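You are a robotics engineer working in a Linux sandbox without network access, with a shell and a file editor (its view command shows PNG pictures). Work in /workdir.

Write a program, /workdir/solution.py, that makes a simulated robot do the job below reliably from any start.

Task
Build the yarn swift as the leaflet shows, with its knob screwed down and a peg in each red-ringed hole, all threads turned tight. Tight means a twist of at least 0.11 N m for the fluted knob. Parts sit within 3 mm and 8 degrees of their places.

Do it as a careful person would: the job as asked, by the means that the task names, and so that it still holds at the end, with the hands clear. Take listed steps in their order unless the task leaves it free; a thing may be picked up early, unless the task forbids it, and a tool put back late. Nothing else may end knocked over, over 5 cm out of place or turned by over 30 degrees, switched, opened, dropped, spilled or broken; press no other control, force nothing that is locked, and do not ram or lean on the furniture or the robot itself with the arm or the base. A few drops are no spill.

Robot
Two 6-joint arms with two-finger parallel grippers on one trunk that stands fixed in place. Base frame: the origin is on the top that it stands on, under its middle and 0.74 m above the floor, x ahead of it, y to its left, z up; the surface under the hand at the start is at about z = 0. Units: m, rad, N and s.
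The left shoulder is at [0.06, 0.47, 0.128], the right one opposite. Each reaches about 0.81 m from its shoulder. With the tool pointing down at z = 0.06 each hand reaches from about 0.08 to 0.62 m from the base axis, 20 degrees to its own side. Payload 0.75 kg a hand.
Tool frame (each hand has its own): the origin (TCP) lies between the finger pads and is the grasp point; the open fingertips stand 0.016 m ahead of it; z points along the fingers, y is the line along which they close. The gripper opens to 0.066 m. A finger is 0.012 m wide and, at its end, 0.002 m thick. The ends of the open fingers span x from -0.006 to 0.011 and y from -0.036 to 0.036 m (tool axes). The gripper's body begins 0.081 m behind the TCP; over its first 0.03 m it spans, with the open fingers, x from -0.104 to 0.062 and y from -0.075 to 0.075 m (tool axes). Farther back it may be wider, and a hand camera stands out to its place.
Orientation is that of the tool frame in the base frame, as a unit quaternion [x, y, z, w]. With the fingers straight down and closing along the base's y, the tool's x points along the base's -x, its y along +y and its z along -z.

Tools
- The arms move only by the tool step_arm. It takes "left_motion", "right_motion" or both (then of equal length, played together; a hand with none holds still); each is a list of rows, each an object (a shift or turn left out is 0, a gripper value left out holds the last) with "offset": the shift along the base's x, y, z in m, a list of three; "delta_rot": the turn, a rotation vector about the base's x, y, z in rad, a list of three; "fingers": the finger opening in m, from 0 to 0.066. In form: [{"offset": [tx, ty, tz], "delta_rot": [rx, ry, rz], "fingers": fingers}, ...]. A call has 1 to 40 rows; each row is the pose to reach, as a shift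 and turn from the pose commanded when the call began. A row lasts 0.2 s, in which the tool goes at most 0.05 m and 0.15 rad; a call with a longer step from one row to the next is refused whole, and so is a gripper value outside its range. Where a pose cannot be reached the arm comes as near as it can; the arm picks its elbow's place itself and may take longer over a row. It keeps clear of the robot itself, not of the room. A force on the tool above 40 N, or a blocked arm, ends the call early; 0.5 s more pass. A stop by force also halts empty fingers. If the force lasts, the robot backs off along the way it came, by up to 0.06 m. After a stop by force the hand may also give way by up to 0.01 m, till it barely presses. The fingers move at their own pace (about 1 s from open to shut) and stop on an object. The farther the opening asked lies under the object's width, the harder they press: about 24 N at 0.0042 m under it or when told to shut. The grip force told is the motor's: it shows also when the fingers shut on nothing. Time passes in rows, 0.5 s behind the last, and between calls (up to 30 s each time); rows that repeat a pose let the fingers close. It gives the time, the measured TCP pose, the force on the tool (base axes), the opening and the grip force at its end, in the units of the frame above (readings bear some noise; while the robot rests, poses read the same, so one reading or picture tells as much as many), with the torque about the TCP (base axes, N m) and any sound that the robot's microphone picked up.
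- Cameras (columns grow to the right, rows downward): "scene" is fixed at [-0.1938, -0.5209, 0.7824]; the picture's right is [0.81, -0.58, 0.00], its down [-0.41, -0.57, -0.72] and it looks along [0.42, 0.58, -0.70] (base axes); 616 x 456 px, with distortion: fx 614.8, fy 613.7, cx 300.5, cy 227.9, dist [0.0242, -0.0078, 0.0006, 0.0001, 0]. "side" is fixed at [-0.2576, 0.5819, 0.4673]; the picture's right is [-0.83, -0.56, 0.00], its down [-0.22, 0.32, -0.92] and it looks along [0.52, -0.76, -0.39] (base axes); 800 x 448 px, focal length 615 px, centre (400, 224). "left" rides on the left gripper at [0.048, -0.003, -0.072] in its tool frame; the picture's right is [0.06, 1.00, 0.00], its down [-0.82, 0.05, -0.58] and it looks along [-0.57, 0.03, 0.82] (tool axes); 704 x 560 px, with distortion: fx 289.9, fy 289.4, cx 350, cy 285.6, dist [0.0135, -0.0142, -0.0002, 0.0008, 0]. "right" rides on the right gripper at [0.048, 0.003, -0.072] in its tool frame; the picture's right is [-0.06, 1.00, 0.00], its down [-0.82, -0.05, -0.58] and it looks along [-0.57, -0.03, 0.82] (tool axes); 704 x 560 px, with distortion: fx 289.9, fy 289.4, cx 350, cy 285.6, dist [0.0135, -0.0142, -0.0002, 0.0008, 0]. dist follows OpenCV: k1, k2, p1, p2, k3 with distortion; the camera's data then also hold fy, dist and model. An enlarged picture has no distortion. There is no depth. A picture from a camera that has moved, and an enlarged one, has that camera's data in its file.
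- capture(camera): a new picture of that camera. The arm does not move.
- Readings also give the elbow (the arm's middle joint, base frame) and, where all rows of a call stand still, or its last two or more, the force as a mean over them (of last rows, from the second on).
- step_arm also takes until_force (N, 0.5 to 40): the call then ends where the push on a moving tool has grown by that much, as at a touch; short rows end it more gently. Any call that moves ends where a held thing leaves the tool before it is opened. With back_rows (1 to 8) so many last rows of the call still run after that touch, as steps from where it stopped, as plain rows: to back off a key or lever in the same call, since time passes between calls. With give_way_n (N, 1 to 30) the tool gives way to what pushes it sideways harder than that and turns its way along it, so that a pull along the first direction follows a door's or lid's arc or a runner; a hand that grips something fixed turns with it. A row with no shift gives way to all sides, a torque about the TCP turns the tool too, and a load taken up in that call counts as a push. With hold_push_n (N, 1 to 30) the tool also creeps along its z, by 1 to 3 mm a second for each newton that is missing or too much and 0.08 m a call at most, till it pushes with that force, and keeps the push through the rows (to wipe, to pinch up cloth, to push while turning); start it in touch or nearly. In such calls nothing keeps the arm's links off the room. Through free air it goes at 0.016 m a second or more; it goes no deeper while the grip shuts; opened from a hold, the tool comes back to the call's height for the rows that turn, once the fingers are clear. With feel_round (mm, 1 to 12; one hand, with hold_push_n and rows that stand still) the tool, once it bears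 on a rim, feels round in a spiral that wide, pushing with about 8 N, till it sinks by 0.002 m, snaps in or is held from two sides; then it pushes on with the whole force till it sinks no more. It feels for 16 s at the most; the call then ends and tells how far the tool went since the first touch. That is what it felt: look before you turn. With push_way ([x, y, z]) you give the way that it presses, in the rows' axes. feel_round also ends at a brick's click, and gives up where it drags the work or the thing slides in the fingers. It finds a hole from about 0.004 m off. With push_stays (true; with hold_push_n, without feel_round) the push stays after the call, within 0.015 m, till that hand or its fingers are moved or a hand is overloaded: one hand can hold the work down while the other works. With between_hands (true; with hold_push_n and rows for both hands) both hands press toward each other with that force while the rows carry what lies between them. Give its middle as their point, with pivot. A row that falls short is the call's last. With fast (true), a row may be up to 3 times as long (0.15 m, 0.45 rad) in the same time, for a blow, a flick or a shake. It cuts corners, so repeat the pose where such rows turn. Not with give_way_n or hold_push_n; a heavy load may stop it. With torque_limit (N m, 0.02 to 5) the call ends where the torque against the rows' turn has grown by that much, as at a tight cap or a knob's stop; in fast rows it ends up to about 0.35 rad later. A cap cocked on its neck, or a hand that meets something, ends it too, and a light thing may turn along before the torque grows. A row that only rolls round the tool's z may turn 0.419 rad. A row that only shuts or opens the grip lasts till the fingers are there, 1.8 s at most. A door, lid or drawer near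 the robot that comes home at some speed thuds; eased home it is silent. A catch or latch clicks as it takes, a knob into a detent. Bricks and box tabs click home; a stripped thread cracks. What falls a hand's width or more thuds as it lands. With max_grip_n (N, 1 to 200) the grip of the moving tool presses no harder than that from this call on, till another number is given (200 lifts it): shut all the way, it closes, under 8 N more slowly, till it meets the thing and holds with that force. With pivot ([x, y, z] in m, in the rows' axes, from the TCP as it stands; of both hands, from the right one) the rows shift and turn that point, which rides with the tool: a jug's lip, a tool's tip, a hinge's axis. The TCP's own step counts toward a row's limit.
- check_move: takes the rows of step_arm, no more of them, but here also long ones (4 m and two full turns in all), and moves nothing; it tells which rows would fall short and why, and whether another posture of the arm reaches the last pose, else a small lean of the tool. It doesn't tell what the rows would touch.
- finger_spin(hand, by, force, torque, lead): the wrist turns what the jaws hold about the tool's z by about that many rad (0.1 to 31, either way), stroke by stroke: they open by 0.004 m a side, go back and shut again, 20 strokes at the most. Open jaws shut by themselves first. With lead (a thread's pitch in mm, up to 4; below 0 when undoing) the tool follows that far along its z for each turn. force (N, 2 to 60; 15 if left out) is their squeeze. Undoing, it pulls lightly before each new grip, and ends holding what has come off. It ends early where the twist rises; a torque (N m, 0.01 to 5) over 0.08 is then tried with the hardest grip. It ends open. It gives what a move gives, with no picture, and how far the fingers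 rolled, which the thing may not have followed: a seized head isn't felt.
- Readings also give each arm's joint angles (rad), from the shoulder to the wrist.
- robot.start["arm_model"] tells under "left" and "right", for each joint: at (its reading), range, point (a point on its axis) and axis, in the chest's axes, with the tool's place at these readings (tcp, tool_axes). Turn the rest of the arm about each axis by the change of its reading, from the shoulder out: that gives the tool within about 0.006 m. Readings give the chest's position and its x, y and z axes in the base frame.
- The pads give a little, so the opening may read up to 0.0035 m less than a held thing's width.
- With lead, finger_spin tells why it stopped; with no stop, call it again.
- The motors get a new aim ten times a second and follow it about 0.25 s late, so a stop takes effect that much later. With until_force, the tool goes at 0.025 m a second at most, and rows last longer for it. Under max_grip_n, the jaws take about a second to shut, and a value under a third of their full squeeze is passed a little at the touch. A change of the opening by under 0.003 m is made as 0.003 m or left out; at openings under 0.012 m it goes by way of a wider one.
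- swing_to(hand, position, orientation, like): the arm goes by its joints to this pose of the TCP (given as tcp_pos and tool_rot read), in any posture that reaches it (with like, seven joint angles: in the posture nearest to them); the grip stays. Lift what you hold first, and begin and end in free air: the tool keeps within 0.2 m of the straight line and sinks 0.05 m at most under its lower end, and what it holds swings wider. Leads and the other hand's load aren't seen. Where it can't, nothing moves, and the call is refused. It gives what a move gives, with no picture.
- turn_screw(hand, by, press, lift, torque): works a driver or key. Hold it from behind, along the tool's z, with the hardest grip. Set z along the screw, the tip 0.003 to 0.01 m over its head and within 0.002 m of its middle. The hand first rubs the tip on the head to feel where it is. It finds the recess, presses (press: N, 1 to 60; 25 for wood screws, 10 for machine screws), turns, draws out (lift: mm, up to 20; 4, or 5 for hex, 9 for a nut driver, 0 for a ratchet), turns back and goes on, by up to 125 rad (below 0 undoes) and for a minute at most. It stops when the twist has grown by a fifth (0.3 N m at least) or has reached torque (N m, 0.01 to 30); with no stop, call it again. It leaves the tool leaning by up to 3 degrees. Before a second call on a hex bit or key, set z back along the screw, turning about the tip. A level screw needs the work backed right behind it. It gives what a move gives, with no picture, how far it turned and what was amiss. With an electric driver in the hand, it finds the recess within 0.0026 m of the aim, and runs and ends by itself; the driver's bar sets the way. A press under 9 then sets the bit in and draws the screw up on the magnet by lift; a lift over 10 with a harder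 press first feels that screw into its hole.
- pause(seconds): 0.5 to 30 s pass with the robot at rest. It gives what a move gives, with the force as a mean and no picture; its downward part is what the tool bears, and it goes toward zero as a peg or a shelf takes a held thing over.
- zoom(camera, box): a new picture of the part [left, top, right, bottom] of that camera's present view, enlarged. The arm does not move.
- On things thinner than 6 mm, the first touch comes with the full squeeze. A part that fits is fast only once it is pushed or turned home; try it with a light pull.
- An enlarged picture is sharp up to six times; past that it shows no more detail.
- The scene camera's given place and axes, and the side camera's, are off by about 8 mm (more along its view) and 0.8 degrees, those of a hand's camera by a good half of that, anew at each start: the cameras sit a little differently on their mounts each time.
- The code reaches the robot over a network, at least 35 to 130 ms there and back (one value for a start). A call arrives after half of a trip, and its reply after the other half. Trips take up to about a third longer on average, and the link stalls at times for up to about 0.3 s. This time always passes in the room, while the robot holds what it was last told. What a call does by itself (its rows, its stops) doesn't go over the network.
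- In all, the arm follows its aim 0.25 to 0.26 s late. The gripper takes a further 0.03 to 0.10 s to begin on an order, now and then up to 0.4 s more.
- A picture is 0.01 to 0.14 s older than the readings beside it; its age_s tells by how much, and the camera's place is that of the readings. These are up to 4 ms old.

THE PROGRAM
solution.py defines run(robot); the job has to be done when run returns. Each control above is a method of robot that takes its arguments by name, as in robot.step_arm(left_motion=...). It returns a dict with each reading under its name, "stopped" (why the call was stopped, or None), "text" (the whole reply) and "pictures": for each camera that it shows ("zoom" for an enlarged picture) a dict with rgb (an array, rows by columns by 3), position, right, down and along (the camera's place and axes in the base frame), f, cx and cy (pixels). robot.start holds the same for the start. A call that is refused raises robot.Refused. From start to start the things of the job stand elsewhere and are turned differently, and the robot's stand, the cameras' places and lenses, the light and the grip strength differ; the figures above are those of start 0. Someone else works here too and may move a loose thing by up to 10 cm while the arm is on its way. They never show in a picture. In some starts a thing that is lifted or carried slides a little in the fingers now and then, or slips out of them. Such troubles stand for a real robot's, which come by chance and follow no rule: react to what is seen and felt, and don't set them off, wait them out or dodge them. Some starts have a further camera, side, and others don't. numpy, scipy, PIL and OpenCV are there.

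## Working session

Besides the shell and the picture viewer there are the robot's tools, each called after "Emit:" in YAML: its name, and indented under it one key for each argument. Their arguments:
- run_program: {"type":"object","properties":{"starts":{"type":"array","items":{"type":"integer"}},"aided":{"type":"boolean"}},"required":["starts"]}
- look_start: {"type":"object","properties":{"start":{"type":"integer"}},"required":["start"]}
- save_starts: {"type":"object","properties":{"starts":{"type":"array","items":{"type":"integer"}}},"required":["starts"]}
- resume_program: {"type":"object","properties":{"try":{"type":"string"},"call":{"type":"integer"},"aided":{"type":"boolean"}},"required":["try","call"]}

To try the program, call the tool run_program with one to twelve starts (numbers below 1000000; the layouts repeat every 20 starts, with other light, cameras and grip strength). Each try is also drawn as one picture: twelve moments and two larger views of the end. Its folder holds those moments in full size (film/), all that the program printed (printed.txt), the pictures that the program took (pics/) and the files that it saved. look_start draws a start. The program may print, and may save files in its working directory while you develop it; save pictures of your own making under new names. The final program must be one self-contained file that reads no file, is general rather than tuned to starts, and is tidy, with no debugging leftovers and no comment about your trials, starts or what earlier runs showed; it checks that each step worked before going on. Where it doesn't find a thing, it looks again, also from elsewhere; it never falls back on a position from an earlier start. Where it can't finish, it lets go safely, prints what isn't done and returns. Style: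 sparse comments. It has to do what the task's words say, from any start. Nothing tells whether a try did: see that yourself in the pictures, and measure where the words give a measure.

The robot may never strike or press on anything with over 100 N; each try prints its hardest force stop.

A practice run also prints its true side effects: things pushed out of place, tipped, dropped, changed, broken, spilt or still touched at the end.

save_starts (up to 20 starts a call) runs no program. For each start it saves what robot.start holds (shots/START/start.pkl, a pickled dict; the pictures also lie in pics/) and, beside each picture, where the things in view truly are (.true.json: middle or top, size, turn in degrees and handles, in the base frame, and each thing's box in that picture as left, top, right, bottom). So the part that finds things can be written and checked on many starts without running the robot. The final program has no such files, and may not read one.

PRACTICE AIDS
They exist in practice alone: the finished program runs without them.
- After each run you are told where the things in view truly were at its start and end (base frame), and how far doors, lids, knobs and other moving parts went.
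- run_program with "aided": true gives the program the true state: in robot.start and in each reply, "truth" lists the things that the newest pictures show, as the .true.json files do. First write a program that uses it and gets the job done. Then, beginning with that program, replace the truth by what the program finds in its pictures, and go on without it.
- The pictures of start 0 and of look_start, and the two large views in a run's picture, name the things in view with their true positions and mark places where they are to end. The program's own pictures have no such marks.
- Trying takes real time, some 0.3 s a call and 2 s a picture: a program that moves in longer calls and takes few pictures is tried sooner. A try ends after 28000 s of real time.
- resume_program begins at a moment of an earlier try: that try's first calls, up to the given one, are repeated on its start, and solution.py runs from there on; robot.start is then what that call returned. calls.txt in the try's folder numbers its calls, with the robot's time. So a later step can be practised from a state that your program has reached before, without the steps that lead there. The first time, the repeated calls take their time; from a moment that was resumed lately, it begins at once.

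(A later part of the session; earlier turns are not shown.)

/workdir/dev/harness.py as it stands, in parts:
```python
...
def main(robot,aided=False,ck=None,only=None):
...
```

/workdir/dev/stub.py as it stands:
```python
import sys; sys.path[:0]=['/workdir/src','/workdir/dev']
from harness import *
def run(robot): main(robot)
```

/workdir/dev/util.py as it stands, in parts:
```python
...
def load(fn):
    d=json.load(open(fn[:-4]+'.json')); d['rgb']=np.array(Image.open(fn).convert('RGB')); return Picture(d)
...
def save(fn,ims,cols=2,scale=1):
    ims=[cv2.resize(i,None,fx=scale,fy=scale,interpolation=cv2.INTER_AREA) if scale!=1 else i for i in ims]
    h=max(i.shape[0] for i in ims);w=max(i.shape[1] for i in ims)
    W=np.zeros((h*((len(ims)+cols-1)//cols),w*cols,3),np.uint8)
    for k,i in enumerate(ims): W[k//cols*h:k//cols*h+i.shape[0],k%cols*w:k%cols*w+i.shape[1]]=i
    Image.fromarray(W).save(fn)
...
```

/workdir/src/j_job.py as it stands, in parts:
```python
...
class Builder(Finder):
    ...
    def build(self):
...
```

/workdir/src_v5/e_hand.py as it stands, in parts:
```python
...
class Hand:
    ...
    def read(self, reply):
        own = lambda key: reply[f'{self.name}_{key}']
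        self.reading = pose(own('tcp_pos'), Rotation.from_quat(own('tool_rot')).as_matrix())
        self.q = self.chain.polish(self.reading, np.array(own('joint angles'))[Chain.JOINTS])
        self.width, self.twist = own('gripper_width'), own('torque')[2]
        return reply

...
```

```bash
cd /workdir && cat dev/logrobot.py; grep -n "" runs/036_start130/looks.txt | sed -n '/@27[6-9]\|@2[89][0-9]\|@3[0-9][0-9]\|@40[0-8]/p' | cut -c1-170 | head -50; cat /tmp/sl_p.txt | grep -c . ; grep '!!\|Error' /tmp/sl_p.txt
```

```text
import pickle,time
class Log:
    def __init__(s,robot):
        s.robot=robot; s.Refused=robot.Refused; s.start=robot.start; s.L=[]; s.add('start',{},robot.start)
    def add(s,name,k,r):
        d={a:b for a,b in r.items() if a!='pictures'}
        d['pictures']={c:{a:b for a,b in p.items() if a!='rgb'} for c,p in r['pictures'].items()}
        s.L.append((name,k,d))
    def __getattr__(s,name):
        def f(**k):
            r=getattr(s.robot,name)(**k); s.add(name,k,r); return r
        return f
    def save(s): pickle.dump(s.L,open('log.pkl','wb'))
76:look76 @276 r d=0.5mm 0.1deg boa:0.97/92 bas:0.80/69 bro:0.84/144 pal:0.84/118 kno:0.79/42 peg:0.71/21 *peg:0.89/82
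77:look77 @280 l d=1.2mm 0.2deg boa:0.91/71 bas:0.89/61 bro:0.94/72 pal:0.94/17 *peg:0.86/64
78:look78 @282 l d=0.4mm 0.0deg boa:0.90/73 bas:0.89/63 bro:0.86/28 *peg:0.86/73
79:look79 @286 l d=0.6mm 0.1deg boa:0.93/56 bas:0.93/55 bro:0.85/27 *^peg:0.83/89
80:look80 @288 l d=0.8mm 0.2deg boa:0.93/71 bas:0.83/93 bro:0.79/111 *pal:0.96/148 kno:0.73/44 ^peg:0.84/90
81:look81 @290 l d=0.3mm 0.1deg boa:0.98/74 bas:0.82/87 bro:0.84/121 *pal:0.97/126 kno:0.66/35 ^peg:0.84/89
82:look82 @292 l d=0.1mm 0.0deg boa:0.94/74 bas:0.73/88 bro:0.88/118 pal:0.98/122 kno:0.75/32 ^peg:0.87/90
83:look83 @298 l d=0.3mm 0.1deg boa:0.98/76 bas:0.77/88 bro:0.84/118 *pal:0.98/133 kno:0.69/35 ^peg:0.84/90
84:look84 @300 l d=0.3mm 0.1deg boa:0.98/74 bas:0.69/88 bro:0.89/119 pal:0.98/130 kno:0.79/33 ^peg:0.86/90
85:look85 @305 l d=0.3mm 0.1deg boa:0.96/77 bas:0.75/86 bro:0.86/121 *pal:0.98/125 kno:0.78/32 ^peg:0.87/90
86:look86 @314 l d=0.4mm 0.1deg boa:0.94/78 bas:0.79/86 bro:0.86/121 *pal:0.98/129 kno:0.71/35 ^peg:0.82/90
87:look87 @316 l d=0.5mm 0.0deg boa:0.94/78 bas:0.73/85 bro:0.86/124 pal:0.96/121 kno:0.75/32 ^peg:0.84/90
88:look88 @322 l d=0.2mm 0.1deg boa:0.98/75 bas:0.75/88 bro:0.87/115 *pal:0.98/129 kno:0.77/35 ^peg:0.82/90
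89:look89 @325 l d=0.1mm 0.1deg boa:0.95/80 bas:0.80/88 bro:0.86/122 *pal:0.97/127 kno:0.71/35 ^peg:0.81/91
90:look90 @327 l d=0.2mm 0.1deg boa:0.96/77 bas:0.76/85 bro:0.87/124 pal:0.96/121 kno:0.80/30 ^peg:0.82/91
91:look91 @334 l d=0.3mm 0.0deg boa:0.98/78 bas:0.77/88 bro:0.88/120 *pal:0.99/124 kno:0.72/32 ^peg:0.84/91
92:look92 @337 l d=0.1mm 0.1deg boa:0.96/80 bas:0.77/88 bro:0.85/122 *pal:0.96/122 kno:0.66/32 ^peg:0.85/91
93:look93 @339 l d=0.3mm 0.0deg boa:0.98/77 bas:0.84/84 bro:0.87/125 pal:0.99/117 kno:0.68/28 ^peg:0.87/90
94:look94 @341 l d=0.2mm 0.1deg boa:0.95/77 bas:0.78/83 bro:0.88/123 pal:0.99/116 kno:0.75/28 ^peg:0.90/90
95:look95 @347 l d=0.2mm 0.0deg boa:0.95/78 bas:0.80/87 bro:0.85/125 *pal:0.97/120 kno:0.83/30 ^peg:0.83/90
96:look96 @349 l d=0.2mm 0.1deg boa:0.95/76 bas:0.84/86 bro:0.85/126 pal:0.98/122 kno:0.83/29 ^peg:0.83/90
97:look97 @354 l d=0.5mm 0.1deg boa:0.98/79 bas:0.75/86 bro:0.85/128 *pal:1.00/115 kno:0.93/28 ^peg:0.87/90
98:look98 @357 l d=0.3mm 0.1deg boa:0.94/82 bas:0.66/86 bro:0.83/130 *pal:0.99/117 kno:0.77/30 ^peg:0.89/90
99:look99 @359 l d=0.1mm 0.1deg boa:0.95/79 bas:0.71/85 bro:0.84/133 pal:0.99/113 kno:0.73/26 ^peg:0.89/90
100:look100 @363 l d=0.2mm 0.1deg boa:0.95/78 bas:0.84/87 bro:0.87/120 *pal:0.97/122 kno:0.74/31 ^peg:0.81/90
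101:look101 @369 l d=0.2mm 0.1deg boa:0.94/77 bas:0.77/86 bro:0.87/123 *pal:1.00/120 kno:0.84/31 ^peg:0.81/89
102:look102 @371 l d=0.2mm 0.1deg boa:0.95/77 bas:0.82/86 bro:0.85/124 pal:1.00/120 kno:0.77/30 ^peg:0.85/89
103:look103 @375 l d=0.3mm 0.1deg boa:0.94/79 bas:0.75/86 bro:0.83/128 *pal:1.00/117 kno:0.86/29 ^peg:0.85/90
104:look104 @377 l d=0.2mm 0.1deg boa:0.96/75 bas:0.74/87 bro:0.88/126 *pal:0.99/122 kno:0.85/34 ^peg:0.81/90
105:look105 @381 l d=0.2mm 0.1deg boa:0.97/78 bas:0.71/85 bro:0.84/130 *pal:1.00/117 kno:0.77/31 ^peg:0.80/90
106:look106 @383 l d=0.1mm 0.1deg boa:0.97/77 bas:0.77/83 bro:0.87/127 pal:0.99/115 kno:0.78/27 ^peg:0.87/89
107:look107 @387 l d=0.4mm 0.1deg boa:0.95/80 bas:0.78/85 bro:0.84/137 *pal:1.00/114 kno:0.86/28 ^peg:0.83/89
108:look108 @390 l d=0.3mm 0.1deg boa:0.98/79 bas:0.79/85 bro:0.84/133 *pal:1.00/114 kno:0.83/29 ^peg:0.83/90
109:look109 @393 l d=0.3mm 0.1deg boa:0.97/79 bas:0.70/84 bro:0.88/137 *pal:1.00/113 kno:0.71/28 ^peg:0.84/89 peg:0.81/16
110:look110 @395 l d=0.4mm 0.0deg boa:0.96/77 bas:0.74/82 bro:0.81/137 pal:0.99/108 kno:0.74/23 ^peg:0.83/89 peg:0.81/16
111:look111 @397 l d=0.4mm 0.0deg boa:0.94/74 bas:0.77/80 bro:0.84/134 pal:0.97/107 kno:0.52/21 ^peg:0.84/89 peg:0.81/16
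112:look112 @399 l d=0.2mm 0.1deg boa:0.94/74 bas:0.83/80 bro:0.87/132 pal:0.99/107 kno:0.57/21 ^peg:0.84/89 peg:0.76/17
113:look113 @401 l d=0.2mm 0.0deg boa:0.95/71 bas:0.74/81 bro:0.87/134 pal:0.97/109 kno:0.35/20 ^peg:0.83/89 peg:0.76/17
114:look114 @403 l d=0.1mm 0.0deg boa:0.94/78 bas:0.73/81 bro:0.86/133 pal:0.92/108 kno:0.33/18 ^peg:0.85/89 peg:0.83/18
115:look115 @405 l d=0.2mm 0.0deg boa:0.91/90 bas:0.84/81 bro:0.86/142 pal:0.88/108 *peg:0.86/103 peg:0.75/44
116:look116 @408 l d=0.3mm 0.1deg boa:0.94/112 bas:0.79/114 bro:0.83/176 pal:0.94/96 *peg:0.77/83 peg:0.65/49
80
7.1 at [493, -41, 39] board [133, -91] yaw -82 tilt 12 !!the pale bar is out of reach (8s)
```

```bash
cd /workdir && python - <<'E'
from PIL import Image
ims=[Image.open(f'runs/036_start130/look{n:03d}.jpg') for n in (82,110)]
raw=sorted(__import__('glob').glob('runs/036_start130/pics/*_left.png'))
print(ims[0].size, len(raw))
W=Image.new('RGB',(1400,700))
for i,im in enumerate(ims):
    s=im.size[0]/704
    W.paste(im.crop([int(v*s) for v in (230,170,470,410)]).resize((700,700),Image.LANCZOS),(700*i,0))
W.save('pics/tmp.png')
E
cat > solution.py <<'E'
import sys; sys.path[:0]=['/workdir/src','/workdir/dev']
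from harness import *
class Re:
    def __init__(s,robot,start): s.r=robot; s.Refused=robot.Refused; s.start=start
    def __getattr__(s,n): return getattr(s.r,n)
def run(robot):
    r=Re(robot,pickle.load(open('/workdir/shots/130/start.pkl','rb')))
    def only(B):
        reply=robot.pause(seconds=0.5)
        for h in B.bench.hands: h.read(reply); h.command=h.reading; h.aim=h.q
        B.build()
    main(r,only=only)
E
```

```text
(704, 560) 78
```

View /workdir/pics/tmp.png

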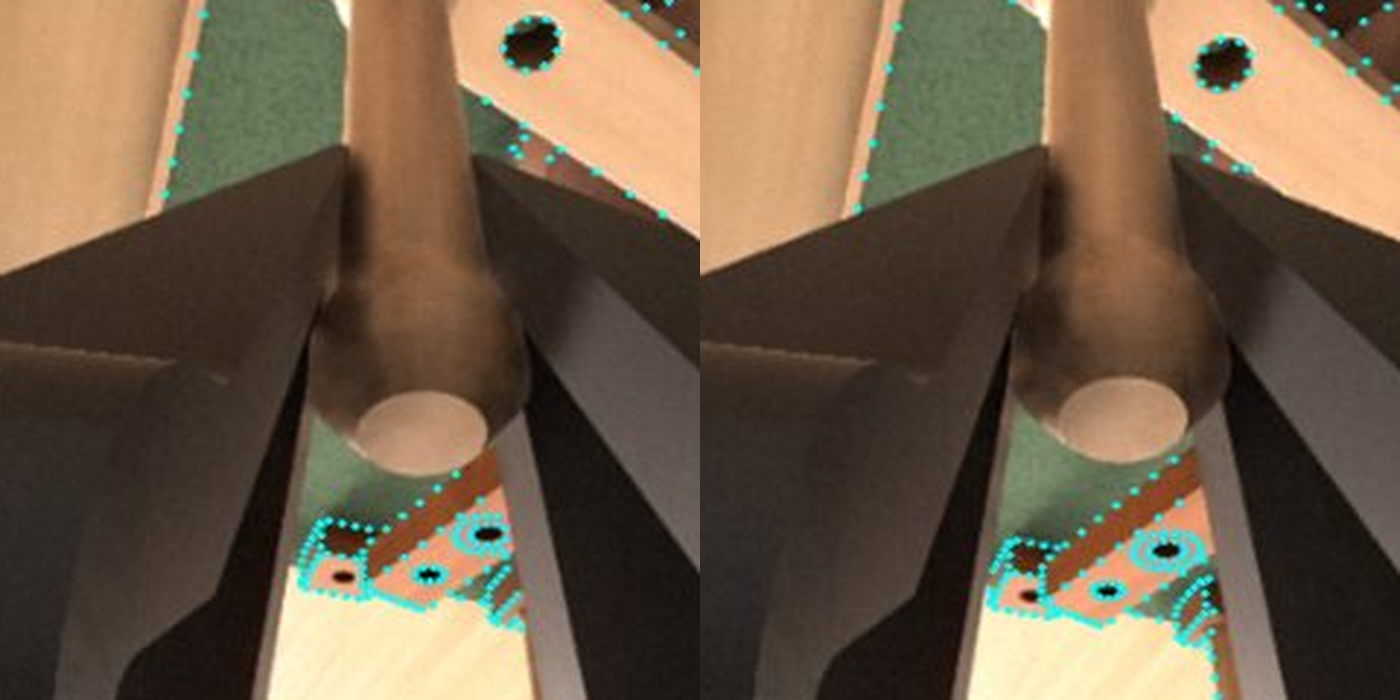

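Emit:
resume_program:
  try: "035_start130"
  call: 58

```text
start 130: the program ran to its end; ended at 696 s after 296 calls; force stops 0; side effects: none; picture: runs/038_start130/film.png
truly, at the start (base frame, m): swift base middle [0.3, -0.05, 0.044], turned -90.0 degrees; thick bearing washer middle [0.351, 0.05, 0.013], turned 85.0 degrees; brown swift arm middle [0.132, -0.043, 0.014], turned -84.0 degrees; pale swift arm middle [0.425, -0.05, 0.017], turned -90.0 degrees; skein peg middle [0.345, -0.28, 0.063], turned -90.0 degrees; skein peg middle [0.345, 0.18, 0.063], turned -90.0 degrees; skein peg middle [0.255, -0.28, 0.063], turned -90.0 degrees; skein peg middle [0.255, 0.18, 0.063], turned -90.0 degrees; fluted knob middle [0.316, -0.172, 0.02], turned -80.0 degrees; door lever middle [0.722, 0.662, 0.281], turned to -0.0 degrees (shut 0.0, open 40.0)
truly, at the end (base frame, m): swift base middle [0.3, -0.05, 0.044], turned -90.0 degrees; thick bearing washer middle [0.3, -0.05, 0.047], turned 98.0 degrees; brown swift arm middle [0.3, -0.05, 0.059], turned -106.0 degrees; pale swift arm middle [0.3, -0.05, 0.059], turned 164.0 degrees; skein peg middle [0.266, -0.171, 0.105], turned -61.0 degrees; skein peg middle [0.335, 0.07, 0.105], turned -105.0 degrees; skein peg middle [0.42, -0.085, 0.105], turned -94.0 degrees; skein peg middle [0.18, -0.015, 0.105], turned -119.0 degrees; fluted knob middle [0.3, -0.05, 0.079], turned -3.0 degrees
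truly, parts that move: door lever turns from 0 (shut) to 40 (open) degrees: -0 at the start, -0 to -0 on the way, -0 at the end
brown r c9 t10 @17: 25 21 17 r-0 r-0
pale r c2 t10 @42: ![stopped in row 8 (right hand): the held thing left the tool; the commanded pose is now the measured one L17] {pal r0.75 [428, -62, 9]}
pale r c2 t10 @55: 19 16 10 9 r-1 r-1
knob r c5 t0 @84: grip [ 1.4 -0.1] 1 10 9 k8.2 k7.4 k6.5 k5.2 k4.3 k3.3 k2.4 ~14 ~18 ~21
peg r c0 t10 @176: 10 6 1 r1 r0
peg l c0 t0 @203: 13 11 1 r0 r1
peg r c0 t0 @241: 11 7 1 r-1 r-1
peg l c0 t0 @267: 11 5 1 r0 r1
left: 0 calls 296
```

```bash
cd /workdir && cp dev/stub.py solution.py && grep -c . /tmp/sl_p.txt; grep '!!\|Error' /tmp/sl_p.txt
```

```text
80
7.1 at [493, -41, 39] board [133, -91] yaw -82 tilt 12 !!the pale bar is out of reach (8s)
```

Emit:
run_program:
  starts: [138,139,140,141,142,143,164,145,146,147,148,156]

```text
start 138: the program ran to its end; ended at 741 s after 365 calls; force stops 0; side effects: none; picture: runs/039_start138/film.png
truly, at the start (base frame, m): swift base middle [0.292, 0.053, 0.044], turned -92.0 degrees; thick bearing washer middle [0.298, 0.243, 0.013], turned 38.0 degrees; brown swift arm middle [0.17, 0.032, 0.017], turned 84.0 degrees; pale swift arm middle [0.423, 0.106, 0.017], turned -99.0 degrees; skein peg middle [0.33, -0.178, 0.063], turned -92.0 degrees; skein peg middle [0.343, 0.281, 0.063], turned -92.0 degrees; skein peg middle [0.24, -0.176, 0.063], turned -92.0 degrees; skein peg middle [0.253, 0.284, 0.063], turned -92.0 degrees; fluted knob middle [0.405, -0.161, 0.02], turned 99.0 degrees; green felt board middle [0.302, 0.052, 0.013], turned -92.0 degrees; swift leaflet middle [0.58, 0.05, 0.133], turned -90.0 degrees
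truly, at the end (base frame, m): swift base middle [0.291, 0.054, 0.044], turned -93.0 degrees; thick bearing washer middle [0.291, 0.054, 0.047], turned 50.0 degrees; brown swift arm middle [0.292, 0.054, 0.059], turned 75.0 degrees; pale swift arm middle [0.292, 0.054, 0.059], turned -14.0 degrees; skein peg middle [0.259, -0.067, 0.105], turned -75.0 degrees; skein peg middle [0.414, 0.024, 0.103], turned -102.0 degrees; skein peg middle [0.172, 0.084, 0.107], turned -71.0 degrees; skein peg middle [0.324, 0.175, 0.105], turned -90.0 degrees; fluted knob middle [0.291, 0.054, 0.079], turned 80.0 degrees
{pal F0.55 [424, 111, 8]}
washer l c5 t10 @17: 33 19 8 4 1 r-0 r0
brown l c2 t0 @51: 25 22 17 r-0 r-0
pale l c2 t10 @88: 17 13 8 r-1 r-1
knob r c0 t10 @113: 17 5 1 1
knob l c6 t0 @136: grip [2.  0.2] 2 9 k8.1 k7.2 k6.1 k5.0 k4.0 k2.9 k1.9 ~11 ~15 ~17 ~14 ~14 ~13 ~17 ~39
peg l c1 t20 @238: 10 4 -0 r0 r0
peg r c1 t20 @264: <slid [-4, 0, 2] [0, -5, 0] L76> 11 8 4 3 r-0 r1
peg l c0 t0 @307: 11 7 3 0 r0 r1
peg r c0 t0 @335: 11 6 0 r0 r-0
left: 0 calls 366

start 139: the program ran to its end; ended at 685 s after 346 calls; force stops 0; side effects: none; picture: runs/039_start139/film.png
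truly, at the start (base frame, m): swift base middle [0.3, 0.0, 0.044], turned -90.0 degrees; thick bearing washer middle [0.422, 0.224, 0.013], turned 161.0 degrees; brown swift arm middle [0.15, -0.1, 0.017], turned -79.0 degrees; pale swift arm middle [0.425, 0.0, 0.017], turned -90.0 degrees; skein peg middle [0.345, -0.23, 0.063], turned -90.0 degrees; skein peg middle [0.345, 0.23, 0.063], turned -90.0 degrees; skein peg middle [0.255, -0.23, 0.063], turned -90.0 degrees; skein peg middle [0.255, 0.23, 0.063], turned -90.0 degrees; fluted knob middle [0.448, -0.223, 0.02], turned -91.0 degrees; green felt board middle [0.31, 0.0, 0.013], turned -90.0 degrees; swift leaflet middle [0.582, -0.047, 0.133], turned -90.0 degrees
truly, at the end (base frame, m): swift base middle [0.299, 0.0, 0.044], turned -90.0 degrees; thick bearing washer middle [0.299, 0.0, 0.047], turned 128.0 degrees; brown swift arm middle [0.299, -0.001, 0.059], turned -108.0 degrees; pale swift arm middle [0.3, -0.001, 0.059], turned -17.0 degrees; skein peg middle [0.26, -0.12, 0.105], turned -75.0 degrees; skein peg middle [0.181, 0.036, 0.107], turned -121.0 degrees; skein peg middle [0.42, -0.038, 0.103], turned -90.0 degrees; skein peg middle [0.338, 0.118, 0.105], turned -91.0 degrees; fluted knob middle [0.299, 0.0, 0.079], turned -65.0 degrees
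washer l c4 t0 @15: 35 31 24 9 3 2 r-0 r-0
brown r c2 t0 @47: ![stopped in row 6 (right hand): the held thing left the tool; the commanded pose is now the measured one L19] {bro r0.70 [149, -104, 9]}
brown r c2 t0 @60: 26 23 18 17 r17 r-0 r0
pale l c2 t10 @90: 19 16 11 9 r-0 r-0
knob r c4 t0 @121: grip [-1.3 -0.2] 1 8 k9.5 k7.7 k6.5 k5.5 k4.9 k3.6 k2.5 ~16 ~18 ~22
peg r c1 t20 @216: 11 7 1 r0 r1
peg l c0 t0 @244: 12 10 5 1 r-0 r1
peg l c0 t0 @272: 13 13 13 13 11 7 1 r0 r1
peg r c0 t0 @313: 12 7 2 0 r-0 r-1
left: 0 calls 347

start 140: the program ran to its end; ended at 658 s after 315 calls; force stops 0; side effects: none; picture: runs/039_start140/film.png
truly, at the start (base frame, m): swift base middle [0.25, 0.0, 0.044], turned -90.0 degrees; thick bearing washer middle [0.247, 0.104, 0.013], turned 97.0 degrees; brown swift arm middle [0.135, 0.0, 0.017], turned -90.0 degrees; pale swift arm middle [0.36, -0.042, 0.017], turned 93.0 degrees; skein peg middle [0.295, -0.23, 0.063], turned -90.0 degrees; skein peg middle [0.295, 0.23, 0.063], turned -90.0 degrees; skein peg middle [0.205, -0.23, 0.063], turned -90.0 degrees; skein peg middle [0.205, 0.23, 0.063], turned -90.0 degrees; fluted knob middle [0.285, -0.157, 0.02], turned 104.0 degrees; green felt board middle [0.26, 0.0, 0.013], turned -90.0 degrees; swift leaflet middle [0.53, 0.0, 0.133], turned -90.0 degrees
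truly, at the end (base frame, m): swift base middle [0.25, 0.0, 0.044], turned -90.0 degrees; thick bearing washer middle [0.249, 0.0, 0.047], turned 111.0 degrees; brown swift arm middle [0.25, 0.0, 0.059], turned -105.0 degrees; pale swift arm middle [0.25, 0.0, 0.059], turned -15.0 degrees; skein peg middle [0.219, -0.121, 0.105], turned -44.0 degrees; skein peg middle [0.13, 0.033, 0.107], turned -119.0 degrees; skein peg middle [0.371, -0.034, 0.103], turned -90.0 degrees; skein peg middle [0.281, 0.121, 0.105], turned -90.0 degrees; fluted knob middle [0.25, 0.0, 0.079], turned -36.0 degrees; door lever middle [0.672, 0.711, 0.281], turned to -0.0 degrees (shut 0.0, open 40.0)
truly, parts that move: door lever turns from 0 (shut) to 40 (open) degrees: -0 at the start, -0 to -0 on the way, -0 at the end
washer l c4 t0 @18: 33 25 10 5 2 r-0 r-1
brown r c3 t0 @47: 26 21 16 r0 r0
pale r c2 t10 @76: 17 13 9 r-0 r-0
knob r c4 t0 @102: ![the knob is not where it was L40] {kno r0.75 [338, -204, 9]}
knob r c5 t0 @108: grip [ 1.6 -0.2] 1 9 k9.6 k7.5 k6.7 k5.5 k4.6 k3.4 k2.7 ~16 ~15 ~18 ~16 ~14 ~18 ~36
peg r c0 t10 @201: 10 6 0 r0 r-0
peg l c0 t0 @229: 13 10 6 1 r1 r1
peg r c0 t0 @257: 11 6 2 -0 r-0 r-0
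peg l c0 t0 @286: 11 6 2 0 r0 r1
left: 0 calls 316

start 141: the program ran to its end; ended at 709 s after 354 calls; force stops 0; side effects: none; picture: runs/039_start141/film.png
truly, at the start (base frame, m): swift base middle [0.35, 0.05, 0.044], turned -90.0 degrees; thick bearing washer middle [0.367, 0.236, 0.013], turned 152.0 degrees; brown swift arm middle [0.206, 0.037, 0.017], turned -102.0 degrees; pale swift arm middle [0.475, 0.05, 0.017], turned -90.0 degrees; skein peg middle [0.395, -0.18, 0.063], turned -90.0 degrees; skein peg middle [0.395, 0.28, 0.063], turned -90.0 degrees; skein peg middle [0.305, -0.18, 0.063], turned -90.0 degrees; skein peg middle [0.305, 0.28, 0.063], turned -90.0 degrees; fluted knob middle [0.411, -0.11, 0.02], turned 135.0 degrees; green felt board middle [0.36, 0.05, 0.013], turned -90.0 degrees; swift leaflet middle [0.63, 0.05, 0.133], turned -90.0 degrees
truly, at the end (base frame, m): swift base middle [0.349, 0.051, 0.044], turned -90.0 degrees; thick bearing washer middle [0.349, 0.05, 0.047], turned -8.0 degrees; brown swift arm middle [0.349, 0.051, 0.059], turned -106.0 degrees; pale swift arm middle [0.349, 0.051, 0.059], turned -16.0 degrees; skein peg middle [0.314, -0.069, 0.105], turned -75.0 degrees; skein peg middle [0.383, 0.171, 0.105], turned -105.0 degrees; skein peg middle [0.228, 0.086, 0.104], turned -58.0 degrees; skein peg middle [0.468, 0.016, 0.106], turned -92.0 degrees; fluted knob middle [0.349, 0.051, 0.079], turned 179.0 degrees
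washer l c6 t10 @19: 33 21 9 4 2 r0 r0
brown l c3 t0 @51: 25 21 16 r0 r1
pale l c3 t10 @80: 19 18 19 18 13 8 r-1 r-0
knob r c0 t0 @120: 16 4 0
knob l c4 t0 @140: grip [0.7 0. ] 1 9 k8.0 k7.1 k6.0 k4.9 k4.0 k2.9 k1.9 ~15 ~17 ~20 ~15 ~15 ~27
peg l c2 t30 @243: 10 5 1 r-1 r-0
peg r c1 t20 @270: 11 5 3 r-1 r1
peg r c0 t0 @297: 12 8 4 -0 r0 r-1
peg l c0 t0 @325: 12 8 4 -0 r-0 r1
left: 0 calls 355

start 142: the program ran to its end; ended at 876 s after 430 calls; force stops 0; side effects: none; picture: runs/039_start142/film.png
truly, at the start (base frame, m): swift base middle [0.35, 0.0, 0.044], turned -90.0 degrees; thick bearing washer middle [0.345, 0.183, 0.013], turned -17.0 degrees; brown swift arm middle [0.235, 0.0, 0.017], turned -90.0 degrees; pale swift arm middle [0.475, 0.0, 0.017], turned -90.0 degrees; skein peg middle [0.395, -0.23, 0.063], turned -90.0 degrees; skein peg middle [0.395, 0.23, 0.063], turned -90.0 degrees; skein peg middle [0.305, -0.23, 0.063], turned -90.0 degrees; skein peg middle [0.305, 0.23, 0.063], turned -90.0 degrees; fluted knob middle [0.39, -0.108, 0.02], turned -112.0 degrees; green felt board middle [0.36, 0.0, 0.013], turned -90.0 degrees; swift leaflet middle [0.63, 0.0, 0.133], turned -90.0 degrees
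truly, at the end (base frame, m): swift base middle [0.323, -0.03, 0.044], turned -79.0 degrees; thick bearing washer middle [0.323, -0.03, 0.047], turned -97.0 degrees; brown swift arm middle [0.324, -0.03, 0.059], turned -60.0 degrees; pale swift arm middle [0.324, -0.03, 0.059], turned 31.0 degrees; skein peg middle [0.387, -0.138, 0.105], turned -75.0 degrees; skein peg middle [0.261, 0.078, 0.105], turned -105.0 degrees; skein peg middle [0.217, -0.093, 0.107], turned -60.0 degrees; skein peg middle [0.432, 0.034, 0.103], turned -90.0 degrees; fluted knob middle [0.323, -0.03, 0.079], turned -25.0 degrees
washer l c6 t20 @19: 34 31 25 24 r0 r0
brown r c4 t10 @46: 25 20 14 r-0 r0
pale l c2 t20 @73: 17 11 8 r-0 r-0
knob r c6 t0 @100: grip [ 1.2 -0.1] 1 9 k8.4 k7.4 k6.6 ![the knob is not where it was L50] {kno F0.53 [499, 80, 9]} {bas l0.58 [323, -30, 9]} {bro l0.80 [323, -30, 51]} {kno l0.48 [322, -30, 73]} {kno l0.68 [323, -29, 73]} k6.2 k5.0 k4.2 k2.9 k1.9 ~14 ~12 ~10 ~15 ~18 ~17 ~16 ~19 ~16 ~17 ~16 ~18 ~24
peg l c1 t20 @267: 13 13 13 13 13 9 3 1 r-0 r-0
peg l c0 t0 @335: 13 13 13 9 7 -0 r-1 r1
peg r c0 t0 @373: 11 7 2 -0 r0 r-1
peg r c0 t0 @403: 11 5 3 1 r1 r1
left: 0 calls 431

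start 143: the program ran to its end; ended at 747 s after 382 calls; force stops 0; side effects: none; picture: runs/039_start143/film.png
truly, at the start (base frame, m): swift base middle [0.342, 0.068, 0.044], turned -90.0 degrees; thick bearing washer middle [0.372, 0.255, 0.013], turned -96.0 degrees; brown swift arm middle [0.184, -0.056, 0.017], turned -79.0 degrees; pale swift arm middle [0.467, 0.069, 0.017], turned -90.0 degrees; skein peg middle [0.387, -0.162, 0.063], turned -90.0 degrees; skein peg middle [0.386, 0.298, 0.063], turned -90.0 degrees; skein peg middle [0.297, -0.162, 0.063], turned -90.0 degrees; skein peg middle [0.296, 0.298, 0.063], turned -90.0 degrees; fluted knob middle [0.379, -0.112, 0.02], turned 172.0 degrees; green felt board middle [0.352, 0.068, 0.013], turned -90.0 degrees; swift leaflet middle [0.63, 0.05, 0.133], turned -90.0 degrees
truly, at the end (base frame, m): swift base middle [0.342, 0.069, 0.044], turned -90.0 degrees; thick bearing washer middle [0.342, 0.07, 0.047], turned 141.0 degrees; brown swift arm middle [0.341, 0.069, 0.059], turned -105.0 degrees; pale swift arm middle [0.341, 0.069, 0.059], turned -15.0 degrees; skein peg middle [0.31, -0.052, 0.105], turned -75.0 degrees; skein peg middle [0.463, 0.037, 0.105], turned -104.0 degrees; skein peg middle [0.22, 0.101, 0.105], turned -62.0 degrees; skein peg middle [0.373, 0.189, 0.105], turned -90.0 degrees; fluted knob middle [0.342, 0.069, 0.079], turned -99.0 degrees
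washer l c5 t10 @15: 34 25 11 6 1 r0 r-0
brown l c4 t0 @45: 26 24 18 16 r-0 r0
pale l c1 t10 @72: 18 15 12 9 r9 r-1 r-0
knob r c3 t20 @106: 15 2 -0
knob l c4 t0 @127: grip [1.4 0.2] 1 9 k8.1 k7.0 k6.0 k5.1 k4.7 k3.1 k1.9 ~14 ~19 ~17 ~18 ~17 ~21
peg l c1 t20 @223: 14 13 13 14 12 10 10 0 r-0 r-1
peg r c1 t30 @295: 13 3 3 r-0 r0
peg l c0 t0 @325: 12 7 2 -0 r-0 r2
peg r c0 t0 @352: 13 10 6 1 r-0 r-2
left: 0 calls 383

start 164: the program ran to its end; ended at 837 s after 418 calls; force stops 0; side effects: none; picture: runs/039_start164/film.png
truly, at the start (base frame, m): swift base middle [0.325, 0.074, 0.044], turned -88.0 degrees; thick bearing washer middle [0.254, 0.188, 0.013], turned 165.0 degrees; brown swift arm middle [0.236, -0.251, 0.008], turned 175.0 degrees; pale swift arm middle [0.242, -0.056, 0.017], turned -3.0 degrees; skein peg middle [0.292, -0.171, 0.063], turned -90.0 degrees; skein peg middle [0.291, 0.289, 0.063], turned -90.0 degrees; skein peg middle [0.202, -0.171, 0.063], turned -90.0 degrees; skein peg middle [0.201, 0.289, 0.063], turned -90.0 degrees; fluted knob middle [0.244, -0.132, 0.02], turned 98.0 degrees; green felt board middle [0.257, 0.059, 0.013], turned -90.0 degrees; swift leaflet middle [0.53, 0.05, 0.133], turned -90.0 degrees
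truly, at the end (base frame, m): swift base middle [0.286, 0.074, 0.044], turned -85.0 degrees; thick bearing washer middle [0.286, 0.073, 0.047], turned 151.0 degrees; brown swift arm middle [0.286, 0.074, 0.059], turned -32.0 degrees; pale swift arm middle [0.286, 0.074, 0.059], turned 58.0 degrees; skein peg middle [0.22, -0.031, 0.107], turned -75.0 degrees; skein peg middle [0.353, 0.18, 0.103], turned -90.0 degrees; skein peg middle [0.392, 0.007, 0.105], turned -88.0 degrees; skein peg middle [0.18, 0.141, 0.105], turned -121.0 degrees; fluted knob middle [0.286, 0.074, 0.079], turned 103.0 degrees
{kno F0.42 [63, -229, 10]} {kno F0.38 [63, -50, 15]} {kno F0.35 [63, -229, 10]} {kno F0.41 [344, -56, 9]} {kno l0.38 [307, 92, 43]} {kno r0.52 [238, -121, 9]} draw [-40.   0.   0.]
washer l c4 t0 @35: 33 22 8 4 1 r0 r0
brown r c4 t0 @65: 15 2 -0
brown r c14 t10 @86: 25 20 15 r-0 r0 TURN90
pale r c1 t10 @125: 16 12 7 r-0 r-0
knob r c2 t10 @154: 16 5 0
knob l c3 t0 @173: grip [1.1 0. ] 1 9 k8.1 k7.3 k6.1 k5.2 k4.1 k3.2 k2.1 ~16 ~21
peg r c1 t20 @274: 11 6 1 r0 r-2
peg l c0 t0 @306: 13 13 13 13 12 6 2 0 r0 r2
peg l c0 t0 @361: 11 7 0 r0 r-0
peg r c0 t0 @385: 12 9 6 2 0 r0 r-1
left: 0 calls 419

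start 145: the program ran to its end; ended at 990 s after 466 calls; force stops 0; side effects: none; picture: runs/039_start145/film.png
truly, at the start (base frame, m): swift base middle [0.35, 0.05, 0.044], turned -90.0 degrees; thick bearing washer middle [0.394, 0.221, 0.013], turned 37.0 degrees; brown swift arm middle [0.248, 0.244, 0.017], turned -89.0 degrees; pale swift arm middle [0.475, 0.05, 0.017], turned -90.0 degrees; skein peg middle [0.395, -0.18, 0.063], turned -90.0 degrees; skein peg middle [0.395, 0.28, 0.063], turned -90.0 degrees; skein peg middle [0.305, -0.18, 0.063], turned -90.0 degrees; skein peg middle [0.305, 0.28, 0.063], turned -90.0 degrees; fluted knob middle [0.378, -0.118, 0.02], turned -70.0 degrees; green felt board middle [0.36, 0.05, 0.013], turned -90.0 degrees; swift leaflet middle [0.63, 0.05, 0.133], turned -90.0 degrees
truly, at the end (base frame, m): swift base middle [0.349, 0.05, 0.044], turned -90.0 degrees; thick bearing washer middle [0.35, 0.05, 0.047], turned -67.0 degrees; brown swift arm middle [0.349, 0.05, 0.059], turned -107.0 degrees; pale swift arm middle [0.349, 0.051, 0.059], turned -16.0 degrees; skein peg middle [0.314, -0.07, 0.105], turned -61.0 degrees; skein peg middle [0.385, 0.17, 0.105], turned -105.0 degrees; skein peg middle [0.229, 0.086, 0.103], turned -60.0 degrees; skein peg middle [0.468, 0.015, 0.107], turned -105.0 degrees; fluted knob middle [0.349, 0.05, 0.079], turned -81.0 degrees
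{bro F0.48 [260, 230, 7]} {pal F0.52 [491, 35, 6]} {bro F0.51 [259, 232, 9]}
washer l c5 t10 @15: 32 25 10 4 0 r0 r0
brown l c3 t0 @45: 26 25 25 ![the brown bar is not where it was left L25] {bas l0.42 [98, -383, 0]} {bas F0.74 [359, 32, 9]} {bro F0.75 [360, 32, 68]} {bas l0.83 [355, 51, 9]} {bro l0.72 [354, 50, 74]} {was l0.60 [355, 51, 43]}
brown r c14 t20 @134: 28 27 25 19 17 r0 r0
pale l c2 t10 @173: 18 15 11 8 r-1 r-0
knob r c3 t10 @202: 16 4 -0
knob l c5 t0 @222: grip [-0.6  0.2] 1 9 k8.2 k7.1 k6.5 k5.2 k5.0 k3.5 k2.6 ~21 ~16 ~17 ~23
peg l c2 t30 @316: 14 12 10 5 1 r-0 r-0
peg r c1 t20 @368: 14 10 5 1 r-0 r1
peg r c0 t0 @406: 11 7 2 0 r0 r-4
peg l c0 t0 @437: 11 7 1 r-0 r1
left: 0 calls 467

start 146: the program ran to its end; ended at 662 s after 323 calls; force stops 0; side effects: none; picture: runs/039_start146/film.png
truly, at the start (base frame, m): swift base middle [0.3, 0.05, 0.044], turned -90.0 degrees; thick bearing washer middle [0.349, 0.221, 0.013], turned 142.0 degrees; brown swift arm middle [0.144, 0.007, 0.017], turned -70.0 degrees; pale swift arm middle [0.425, 0.05, 0.017], turned -90.0 degrees; skein peg middle [0.345, -0.18, 0.063], turned -90.0 degrees; skein peg middle [0.345, 0.28, 0.063], turned -90.0 degrees; skein peg middle [0.255, -0.18, 0.063], turned -90.0 degrees; skein peg middle [0.255, 0.28, 0.063], turned -90.0 degrees; fluted knob middle [0.374, -0.079, 0.02], turned 12.0 degrees; green felt board middle [0.31, 0.05, 0.013], turned -90.0 degrees; swift leaflet middle [0.581, 0.047, 0.133], turned -90.0 degrees
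truly, at the end (base frame, m): swift base middle [0.3, 0.051, 0.044], turned -90.0 degrees; thick bearing washer middle [0.3, 0.051, 0.047], turned -52.0 degrees; brown swift arm middle [0.3, 0.052, 0.059], turned -105.0 degrees; pale swift arm middle [0.299, 0.052, 0.059], turned -15.0 degrees; skein peg middle [0.266, -0.069, 0.105], turned -75.0 degrees; skein peg middle [0.178, 0.085, 0.103], turned -137.0 degrees; skein peg middle [0.419, 0.018, 0.107], turned -92.0 degrees; skein peg middle [0.332, 0.172, 0.105], turned -90.0 degrees; fluted knob middle [0.3, 0.051, 0.079], turned 38.0 degrees
washer l c5 t10 @15: 33 21 8 4 1 r-0 r-1
brown l c3 t0 @46: 25 20 17 r-0 r-1
pale l c1 t10 @72: 17 <slid [2, 0, 4] [0, 4, 0] L34> 8 r-1 r-1
knob r c1 t0 @95: 15 4 0
knob l c4 t0 @115: grip [-0.2  0.1] 1 9 k8.2 k7.2 k6.3 k5.1 k4.2 k3.0 k2.0 ~14 ~16 ~16 ~11 ~12 ~17 ~46
peg r c1 t30 @206: 11 6 1 r-0 r-1
peg l c0 t0 @236: 7 5 1 r1 r0
peg l c0 t0 @262: 13 13 11 6 1 r0 r1
peg r c0 t0 @295: 11 6 0 r-0 r-1
left: 0 calls 324

start 147: the program ran to its end; ended at 706 s after 353 calls; force stops 0; side effects: none; picture: runs/039_start147/film.png
truly, at the start (base frame, m): swift base middle [0.35, 0.05, 0.044], turned -90.0 degrees; thick bearing washer middle [0.368, 0.216, 0.013], turned -143.0 degrees; brown swift arm middle [0.219, -0.117, 0.017], turned 89.0 degrees; pale swift arm middle [0.474, -0.093, 0.017], turned -95.0 degrees; skein peg middle [0.395, -0.18, 0.063], turned -90.0 degrees; skein peg middle [0.395, 0.28, 0.063], turned -90.0 degrees; skein peg middle [0.305, -0.18, 0.063], turned -90.0 degrees; skein peg middle [0.305, 0.28, 0.063], turned -90.0 degrees; fluted knob middle [0.407, -0.075, 0.02], turned 100.0 degrees; green felt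 board middle [0.36, 0.05, 0.013], turned -90.0 degrees; swift leaflet middle [0.63, 0.05, 0.133], turned -90.0 degrees
truly, at the end (base frame, m): swift base middle [0.348, 0.052, 0.044], turned -92.0 degrees; thick bearing washer middle [0.349, 0.052, 0.047], turned -144.0 degrees; brown swift arm middle [0.348, 0.052, 0.059], turned 89.0 degrees; pale swift arm middle [0.348, 0.052, 0.059], turned 179.0 degrees; skein peg middle [0.223, 0.055, 0.103], turned -59.0 degrees; skein peg middle [0.351, 0.177, 0.105], turned -104.0 degrees; skein peg middle [0.346, -0.073, 0.105], turned -75.0 degrees; skein peg middle [0.473, 0.049, 0.107], turned -102.0 degrees; fluted knob middle [0.348, 0.052, 0.079], turned -129.0 degrees
washer l c4 t0 @14: 33 21 9 4 1 r-0 r0
brown l c7 t20 @44: 25 21 17 r0 r-0
pale r c5 t10 @67: 17 15 7 r-1 r-1
knob r c1 t0 @96: 16 4 0
knob l c5 t0 @116: <slid [-5, 0, 0] [1, -1, 0] L47> grip [-4.1  0.2] 1 15 3 -0 ![the knob sits askew in the fingers L52]
knob l c3 t0 @141: grip [0.  0.1] 1 9 k7.8 k6.9 k5.9 k4.8 k3.7 k2.7 k1.7 ~17 ~15 ~21 ~17 ~18 ~20 ~29
peg l c1 t30 @235: 11 4 1 r-0 r-1
peg r c1 t20 @265: 14 11 6 2 1 r-3 r1
peg r c0 t0 @299: 11 7 1 r-1 r-1
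peg l c0 t0 @325: 11 6 1 r0 r0
left: 0 calls 354

start 148: the program ran to its end; ended at 948 s after 535 calls; force stops 0; side effects: none; picture: runs/039_start148/film.png
truly, at the start (base frame, m): swift base middle [0.246, 0.028, 0.044], turned 104.0 degrees; thick bearing washer middle [0.248, 0.26, 0.013], turned -105.0 degrees; brown swift arm middle [0.135, 0.05, 0.017], turned -90.0 degrees; pale swift arm middle [0.375, 0.05, 0.017], turned -90.0 degrees; skein peg middle [0.295, -0.18, 0.063], turned -90.0 degrees; skein peg middle [0.295, 0.28, 0.063], turned -90.0 degrees; skein peg middle [0.205, -0.18, 0.063], turned -90.0 degrees; skein peg middle [0.205, 0.28, 0.063], turned -90.0 degrees; fluted knob middle [0.25, -0.1, 0.02], turned -90.0 degrees; swift leaflet middle [0.53, 0.05, 0.133], turned -90.0 degrees; green felt board middle [0.26, 0.05, 0.013], turned -90.0 degrees
truly, at the end (base frame, m): swift base middle [0.246, 0.027, 0.044], turned 104.0 degrees; thick bearing washer middle [0.246, 0.027, 0.047], turned 12.0 degrees; brown swift arm middle [0.246, 0.027, 0.059], turned -56.0 degrees; pale swift arm middle [0.246, 0.027, 0.059], turned -145.0 degrees; skein peg middle [0.144, -0.046, 0.105], turned -61.0 degrees; skein peg middle [0.347, 0.1, 0.105], turned -105.0 degrees; skein peg middle [0.316, -0.077, 0.105], turned -90.0 degrees; skein peg middle [0.176, 0.131, 0.105], turned -105.0 degrees; fluted knob middle [0.246, 0.027, 0.079], turned -96.0 degrees
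washer l c7 t0 @18: 33 25 9 4 2 r-0 r-0
brown l c3 t0 @51: 26 25 19 17 r17 r1 r1 TURN-15
pale l c2 t10 @94: 19 15 9 r-0 r-0 TURN15
knob r c7 t0 @133: grip [-0.3  0.1] 0 12 12 9 k8.1 k7.3 k6.1 k5.3 k4.3 k3.3 k2.0 ~16 ~16 ~19 ~19 ~19 ~19 ~19 ~30
peg r c0 t0 @265: 13 13 13 12 13 13 13 13 13 12 13 14 14 13 13 13 13 14 13 9 5 1 r1 r1
peg l c0 t0 @431: 12 9 4 1 r0 r-0
peg l c0 t0 @464: <slid [3, 1, 0] [-1, 1, 0] L130> 12 10 5 0 r0 r1
peg r c0 t0 @494: 11 7 3 -0 r1 r-0
left: 0 calls 536

start 156: the program ran to its end; ended at 693 s after 344 calls; force stops 0; side effects: none; picture: runs/039_start156/film.png
truly, at the start (base frame, m): swift base middle [0.361, -0.042, 0.044], turned -74.0 degrees; thick bearing washer middle [0.285, 0.082, 0.013], turned -122.0 degrees; brown swift arm middle [0.133, -0.104, 0.016], turned -73.0 degrees; pale swift arm middle [0.4, 0.269, 0.017], turned 91.0 degrees; skein peg middle [0.344, -0.178, 0.063], turned -89.0 degrees; skein peg middle [0.336, 0.282, 0.063], turned -89.0 degrees; skein peg middle [0.254, -0.179, 0.063], turned -89.0 degrees; skein peg middle [0.246, 0.281, 0.063], turned -89.0 degrees; fluted knob middle [0.421, -0.168, 0.02], turned -57.0 degrees; blue felt board middle [0.4, -0.216, -0.151], turned -90.0 degrees; door lever middle [0.722, 0.761, 0.281], turned to -0.0 degrees (shut 0.0, open 40.0)
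truly, at the end (base frame, m): swift base middle [0.348, -0.025, 0.044], turned -67.0 degrees; thick bearing washer middle [0.348, -0.025, 0.047], turned -173.0 degrees; brown swift arm middle [0.348, -0.026, 0.059], turned -134.0 degrees; pale swift arm middle [0.349, -0.026, 0.059], turned -45.0 degrees; skein peg middle [0.438, -0.114, 0.103], turned -90.0 degrees; skein peg middle [0.26, 0.062, 0.107], turned -120.0 degrees; skein peg middle [0.261, -0.115, 0.105], turned -135.0 degrees; skein peg middle [0.435, 0.064, 0.105], turned -89.0 degrees; fluted knob middle [0.348, -0.025, 0.079], turned -9.0 degrees
truly, parts that move: door lever turns from 0 (shut) to 40 (open) degrees: -0 at the start, -0 to -0 on the way, -0 at the end
draw [-20.  20.   0.]
washer l c5 t20 @30: 32 23 11 7 1 r0 r0
brown r c4 t0 @63: 25 20 16 r-0 r-0
pale l c2 t10 @91: 17 12 8 r-0 r0
knob r c6 t0 @126: grip [ 0.2 -0. ] 0 9 k8.0 k7.4 k6.2 k5.5 k4.4 k3.0 k2.2 ~18 ~17 ~21 ~17 ~19 ~16 ~19 ~30
peg l c1 t20 @229: 8 6 1 r-0 r0
peg r c0 t0 @255: 11 6 2 -0 r-1 r-1
peg r c0 t10 @284: 11 7 3 1 r0 r0
peg l c0 t0 @310: 13 9 6 1 r0 r1
left: 0 calls 345
```

```bash
cd /workdir && cat dev/replay.py; cat dev/util.py | head -40; sed -n 44,54p runs/039_start142/looks.txt | cut -c1-150; ls runs/039_start142/*.ck
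```

```text
"""Replays a logged run against solution.py, as long as the calls are the same."""
import sys,os; sys.path[:0]=['/workdir','/workdir/src','/workdir/dev']
from util import *
class End(BaseException): pass
class Replay:
    class Refused(Exception): pass
    def __init__(s,run):
        s.L=pickle.load(open(run+'/log.pkl','rb')); s.k=0
        fs=sorted(glob.glob(run+'/pics/*.png'),key=lambda f:int(os.path.basename(f).split('_')[0]))
        s.files=[f for f in fs if not os.path.basename(f).startswith('000')]; s.n=0
        s.start=s.L[0][2]
        for c,p in s.start['pictures'].items(): p['rgb']=np.array(Image.open(f'{run}/pics/000_{c}.png').convert('RGB'))
    def __getattr__(s,name):
        def f(**k):
            s.k+=1
            if s.k>=len(s.L) or s.L[s.k][0]!=name: raise End(f'call {s.k}: {name}')
            r=s.L[s.k][2]
            for c,p in r['pictures'].items(): p['rgb']=np.array(Image.open(s.files[s.n]).convert('RGB')); s.n+=1
            return r
        return f
def replay(run):
    run=os.path.abspath(run); import solution
    os.makedirs('/tmp/replay',exist_ok=True); os.chdir('/tmp/replay')
    try: solution.run(Replay(run))
    except End as e: print('replay ended',e)
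if __name__=='__main__': replay(sys.argv[1])
import sys,json,pickle,glob,os; sys.path[:0]=['/workdir/src','/workdir/dev']
from d_fit import *
from PIL import Image
from scipy.optimize import least_squares
np.set_printoptions(precision=4,suppress=True,linewidth=200)
def load(fn):
    d=json.load(open(fn[:-4]+'.json')); d['rgb']=np.array(Image.open(fn).convert('RGB')); return Picture(d)
def visible(pic,items,k,px=6):
    sh,T=items[k]
    eye=apply(inv(T),pic.pose[:3,3])
    P,Tn,cv=sh.edges(eye,px*norm(eye)/pic.f[0])
    W=apply(T,P); uv=pic.project(W); ok=pic.inside(uv)
    for s2,T2 in items:
        I=inv(T2); ok[ok]&=~s2.hides(apply(I,W[ok]),apply(I,pic.pose[:3,3]))
    return P[ok],Tn[ok],cv[ok]
def draw(pic,items,scale=1,px=6):
    im=cv2.resize(pic.rgb,None,fx=scale,fy=scale,interpolation=cv2.INTER_CUBIC)
    for k in range(len(items)):
        P,_,_=visible(pic,items,k,px)
        for u in pic.project(apply(items[k][1],P)):
            cv2.circle(im,tuple(int(round(16*((x+0.5)*scale-0.5))) for x in u),12,(0,255,255),-1,cv2.LINE_AA,4)
    return im
def save(fn,ims,cols=2,scale=1):
    ims=[cv2.resize(i,None,fx=scale,fy=scale,interpolation=cv2.INTER_AREA) if scale!=1 else i for i in ims]
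    h=max(i.shape[0] for i in ims);w=max(i.shape[1] for i in ims)
    W=np.zeros((h*((len(ims)+cols-1)//cols),w*cols,3),np.uint8)
    for k,i in enumerate(ims): W[k//cols*h:k//cols*h+i.shape[0],k%cols*w:k%cols*w+i.shape[1]]=i
    Image.fromarray(W).save(fn)
def rd(r,h): return pose(r[h+'_tcp_pos'],Rotation.from_quat(r[h+'_tool_rot']).as_matrix())
def runpics(run):
    """[(log index, Picture, last readings)]"""
    L=pickle.load(open(run+'/log.pkl','rb'))
    fs=[f for f in sorted(glob.glob(run+'/pics/*.png'),key=lambda f:int(os.path.basename(f).split('_')[0])) if not os.path.basename(f).startswith('000')]
    out=[];last=L[0][2]
    for i,(name,k,r) in enumerate(L):
        if 'left_tcp_pos' in r: last=r
        if i and r['pictures']: out.append((i,fs[len(out)],k,last))
    return out
def mount(h):
    s=1 if h=='left' else -1
look44 @125 r d=1.6mm 0.6deg boa:0.93/134 *bas:0.87/136 bro:0.75/268 pal:0.86/216 ^kno:0.66/144 peg:0.84/44 peg:0.87/52
look45 @130 r d=1.4mm 0.6deg boa:1.00/58 bas:0.88/153 bro:0.83/117 pal:0.96/79 *kno:0.69/129
look46 @146 r d=0.5mm 0.2deg boa:1.00/50 bas:0.88/153 bro:0.87/108 pal:0.97/70 *kno:0.61/140
look47 @156 r d=0.5mm 0.2deg boa:1.00/52 bas:0.88/158 bro:0.77/106 pal:0.98/69 *kno:0.69/136
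look48 @172 r d=0.0mm 0.0deg boa:0.69/49 bas:0.04/152 bro:0.09/113 pal:0.06/70 *kno:0.08/136
look49 @173 r d=0.0mm 0.0deg boa:0.79/48 bas:0.04/155 bro:0.06/110 pal:0.03/63 *kno:0.11/140
look50 @173 r d=0.0mm 0.0deg boa:0.77/49 bas:0.04/151 bro:0.04/117 pal:0.06/71 *kno:0.06/129
look51 @177 r d=0.0mm 0.0deg boa:0.21/96 bas:0.05/178 bro:0.09/146 pal:0.11/83
look52 @183 l d=0.0mm 0.0deg boa:0.40/69 bas:0.00/80 bro:0.08/24 pal:0.00/97 kno:0.00/55
look53 @185 l d=0.7mm 0.1deg boa:0.85/88 bas:0.10/46 bro:0.00/68 pal:0.07/117 kno:0.00/52 peg:0.91/61
look54 @187 l d=1.0mm 0.1deg boa:0.90/148 peg:0.81/21
runs/039_start142/c100.ck
runs/039_start142/c173.ck
runs/039_start142/c19.ck
runs/039_start142/c267.ck
runs/039_start142/c335.ck
runs/039_start142/c373.ck
runs/039_start142/c403.ck
runs/039_start142/c46.ck
runs/039_start142/c73.ck
```

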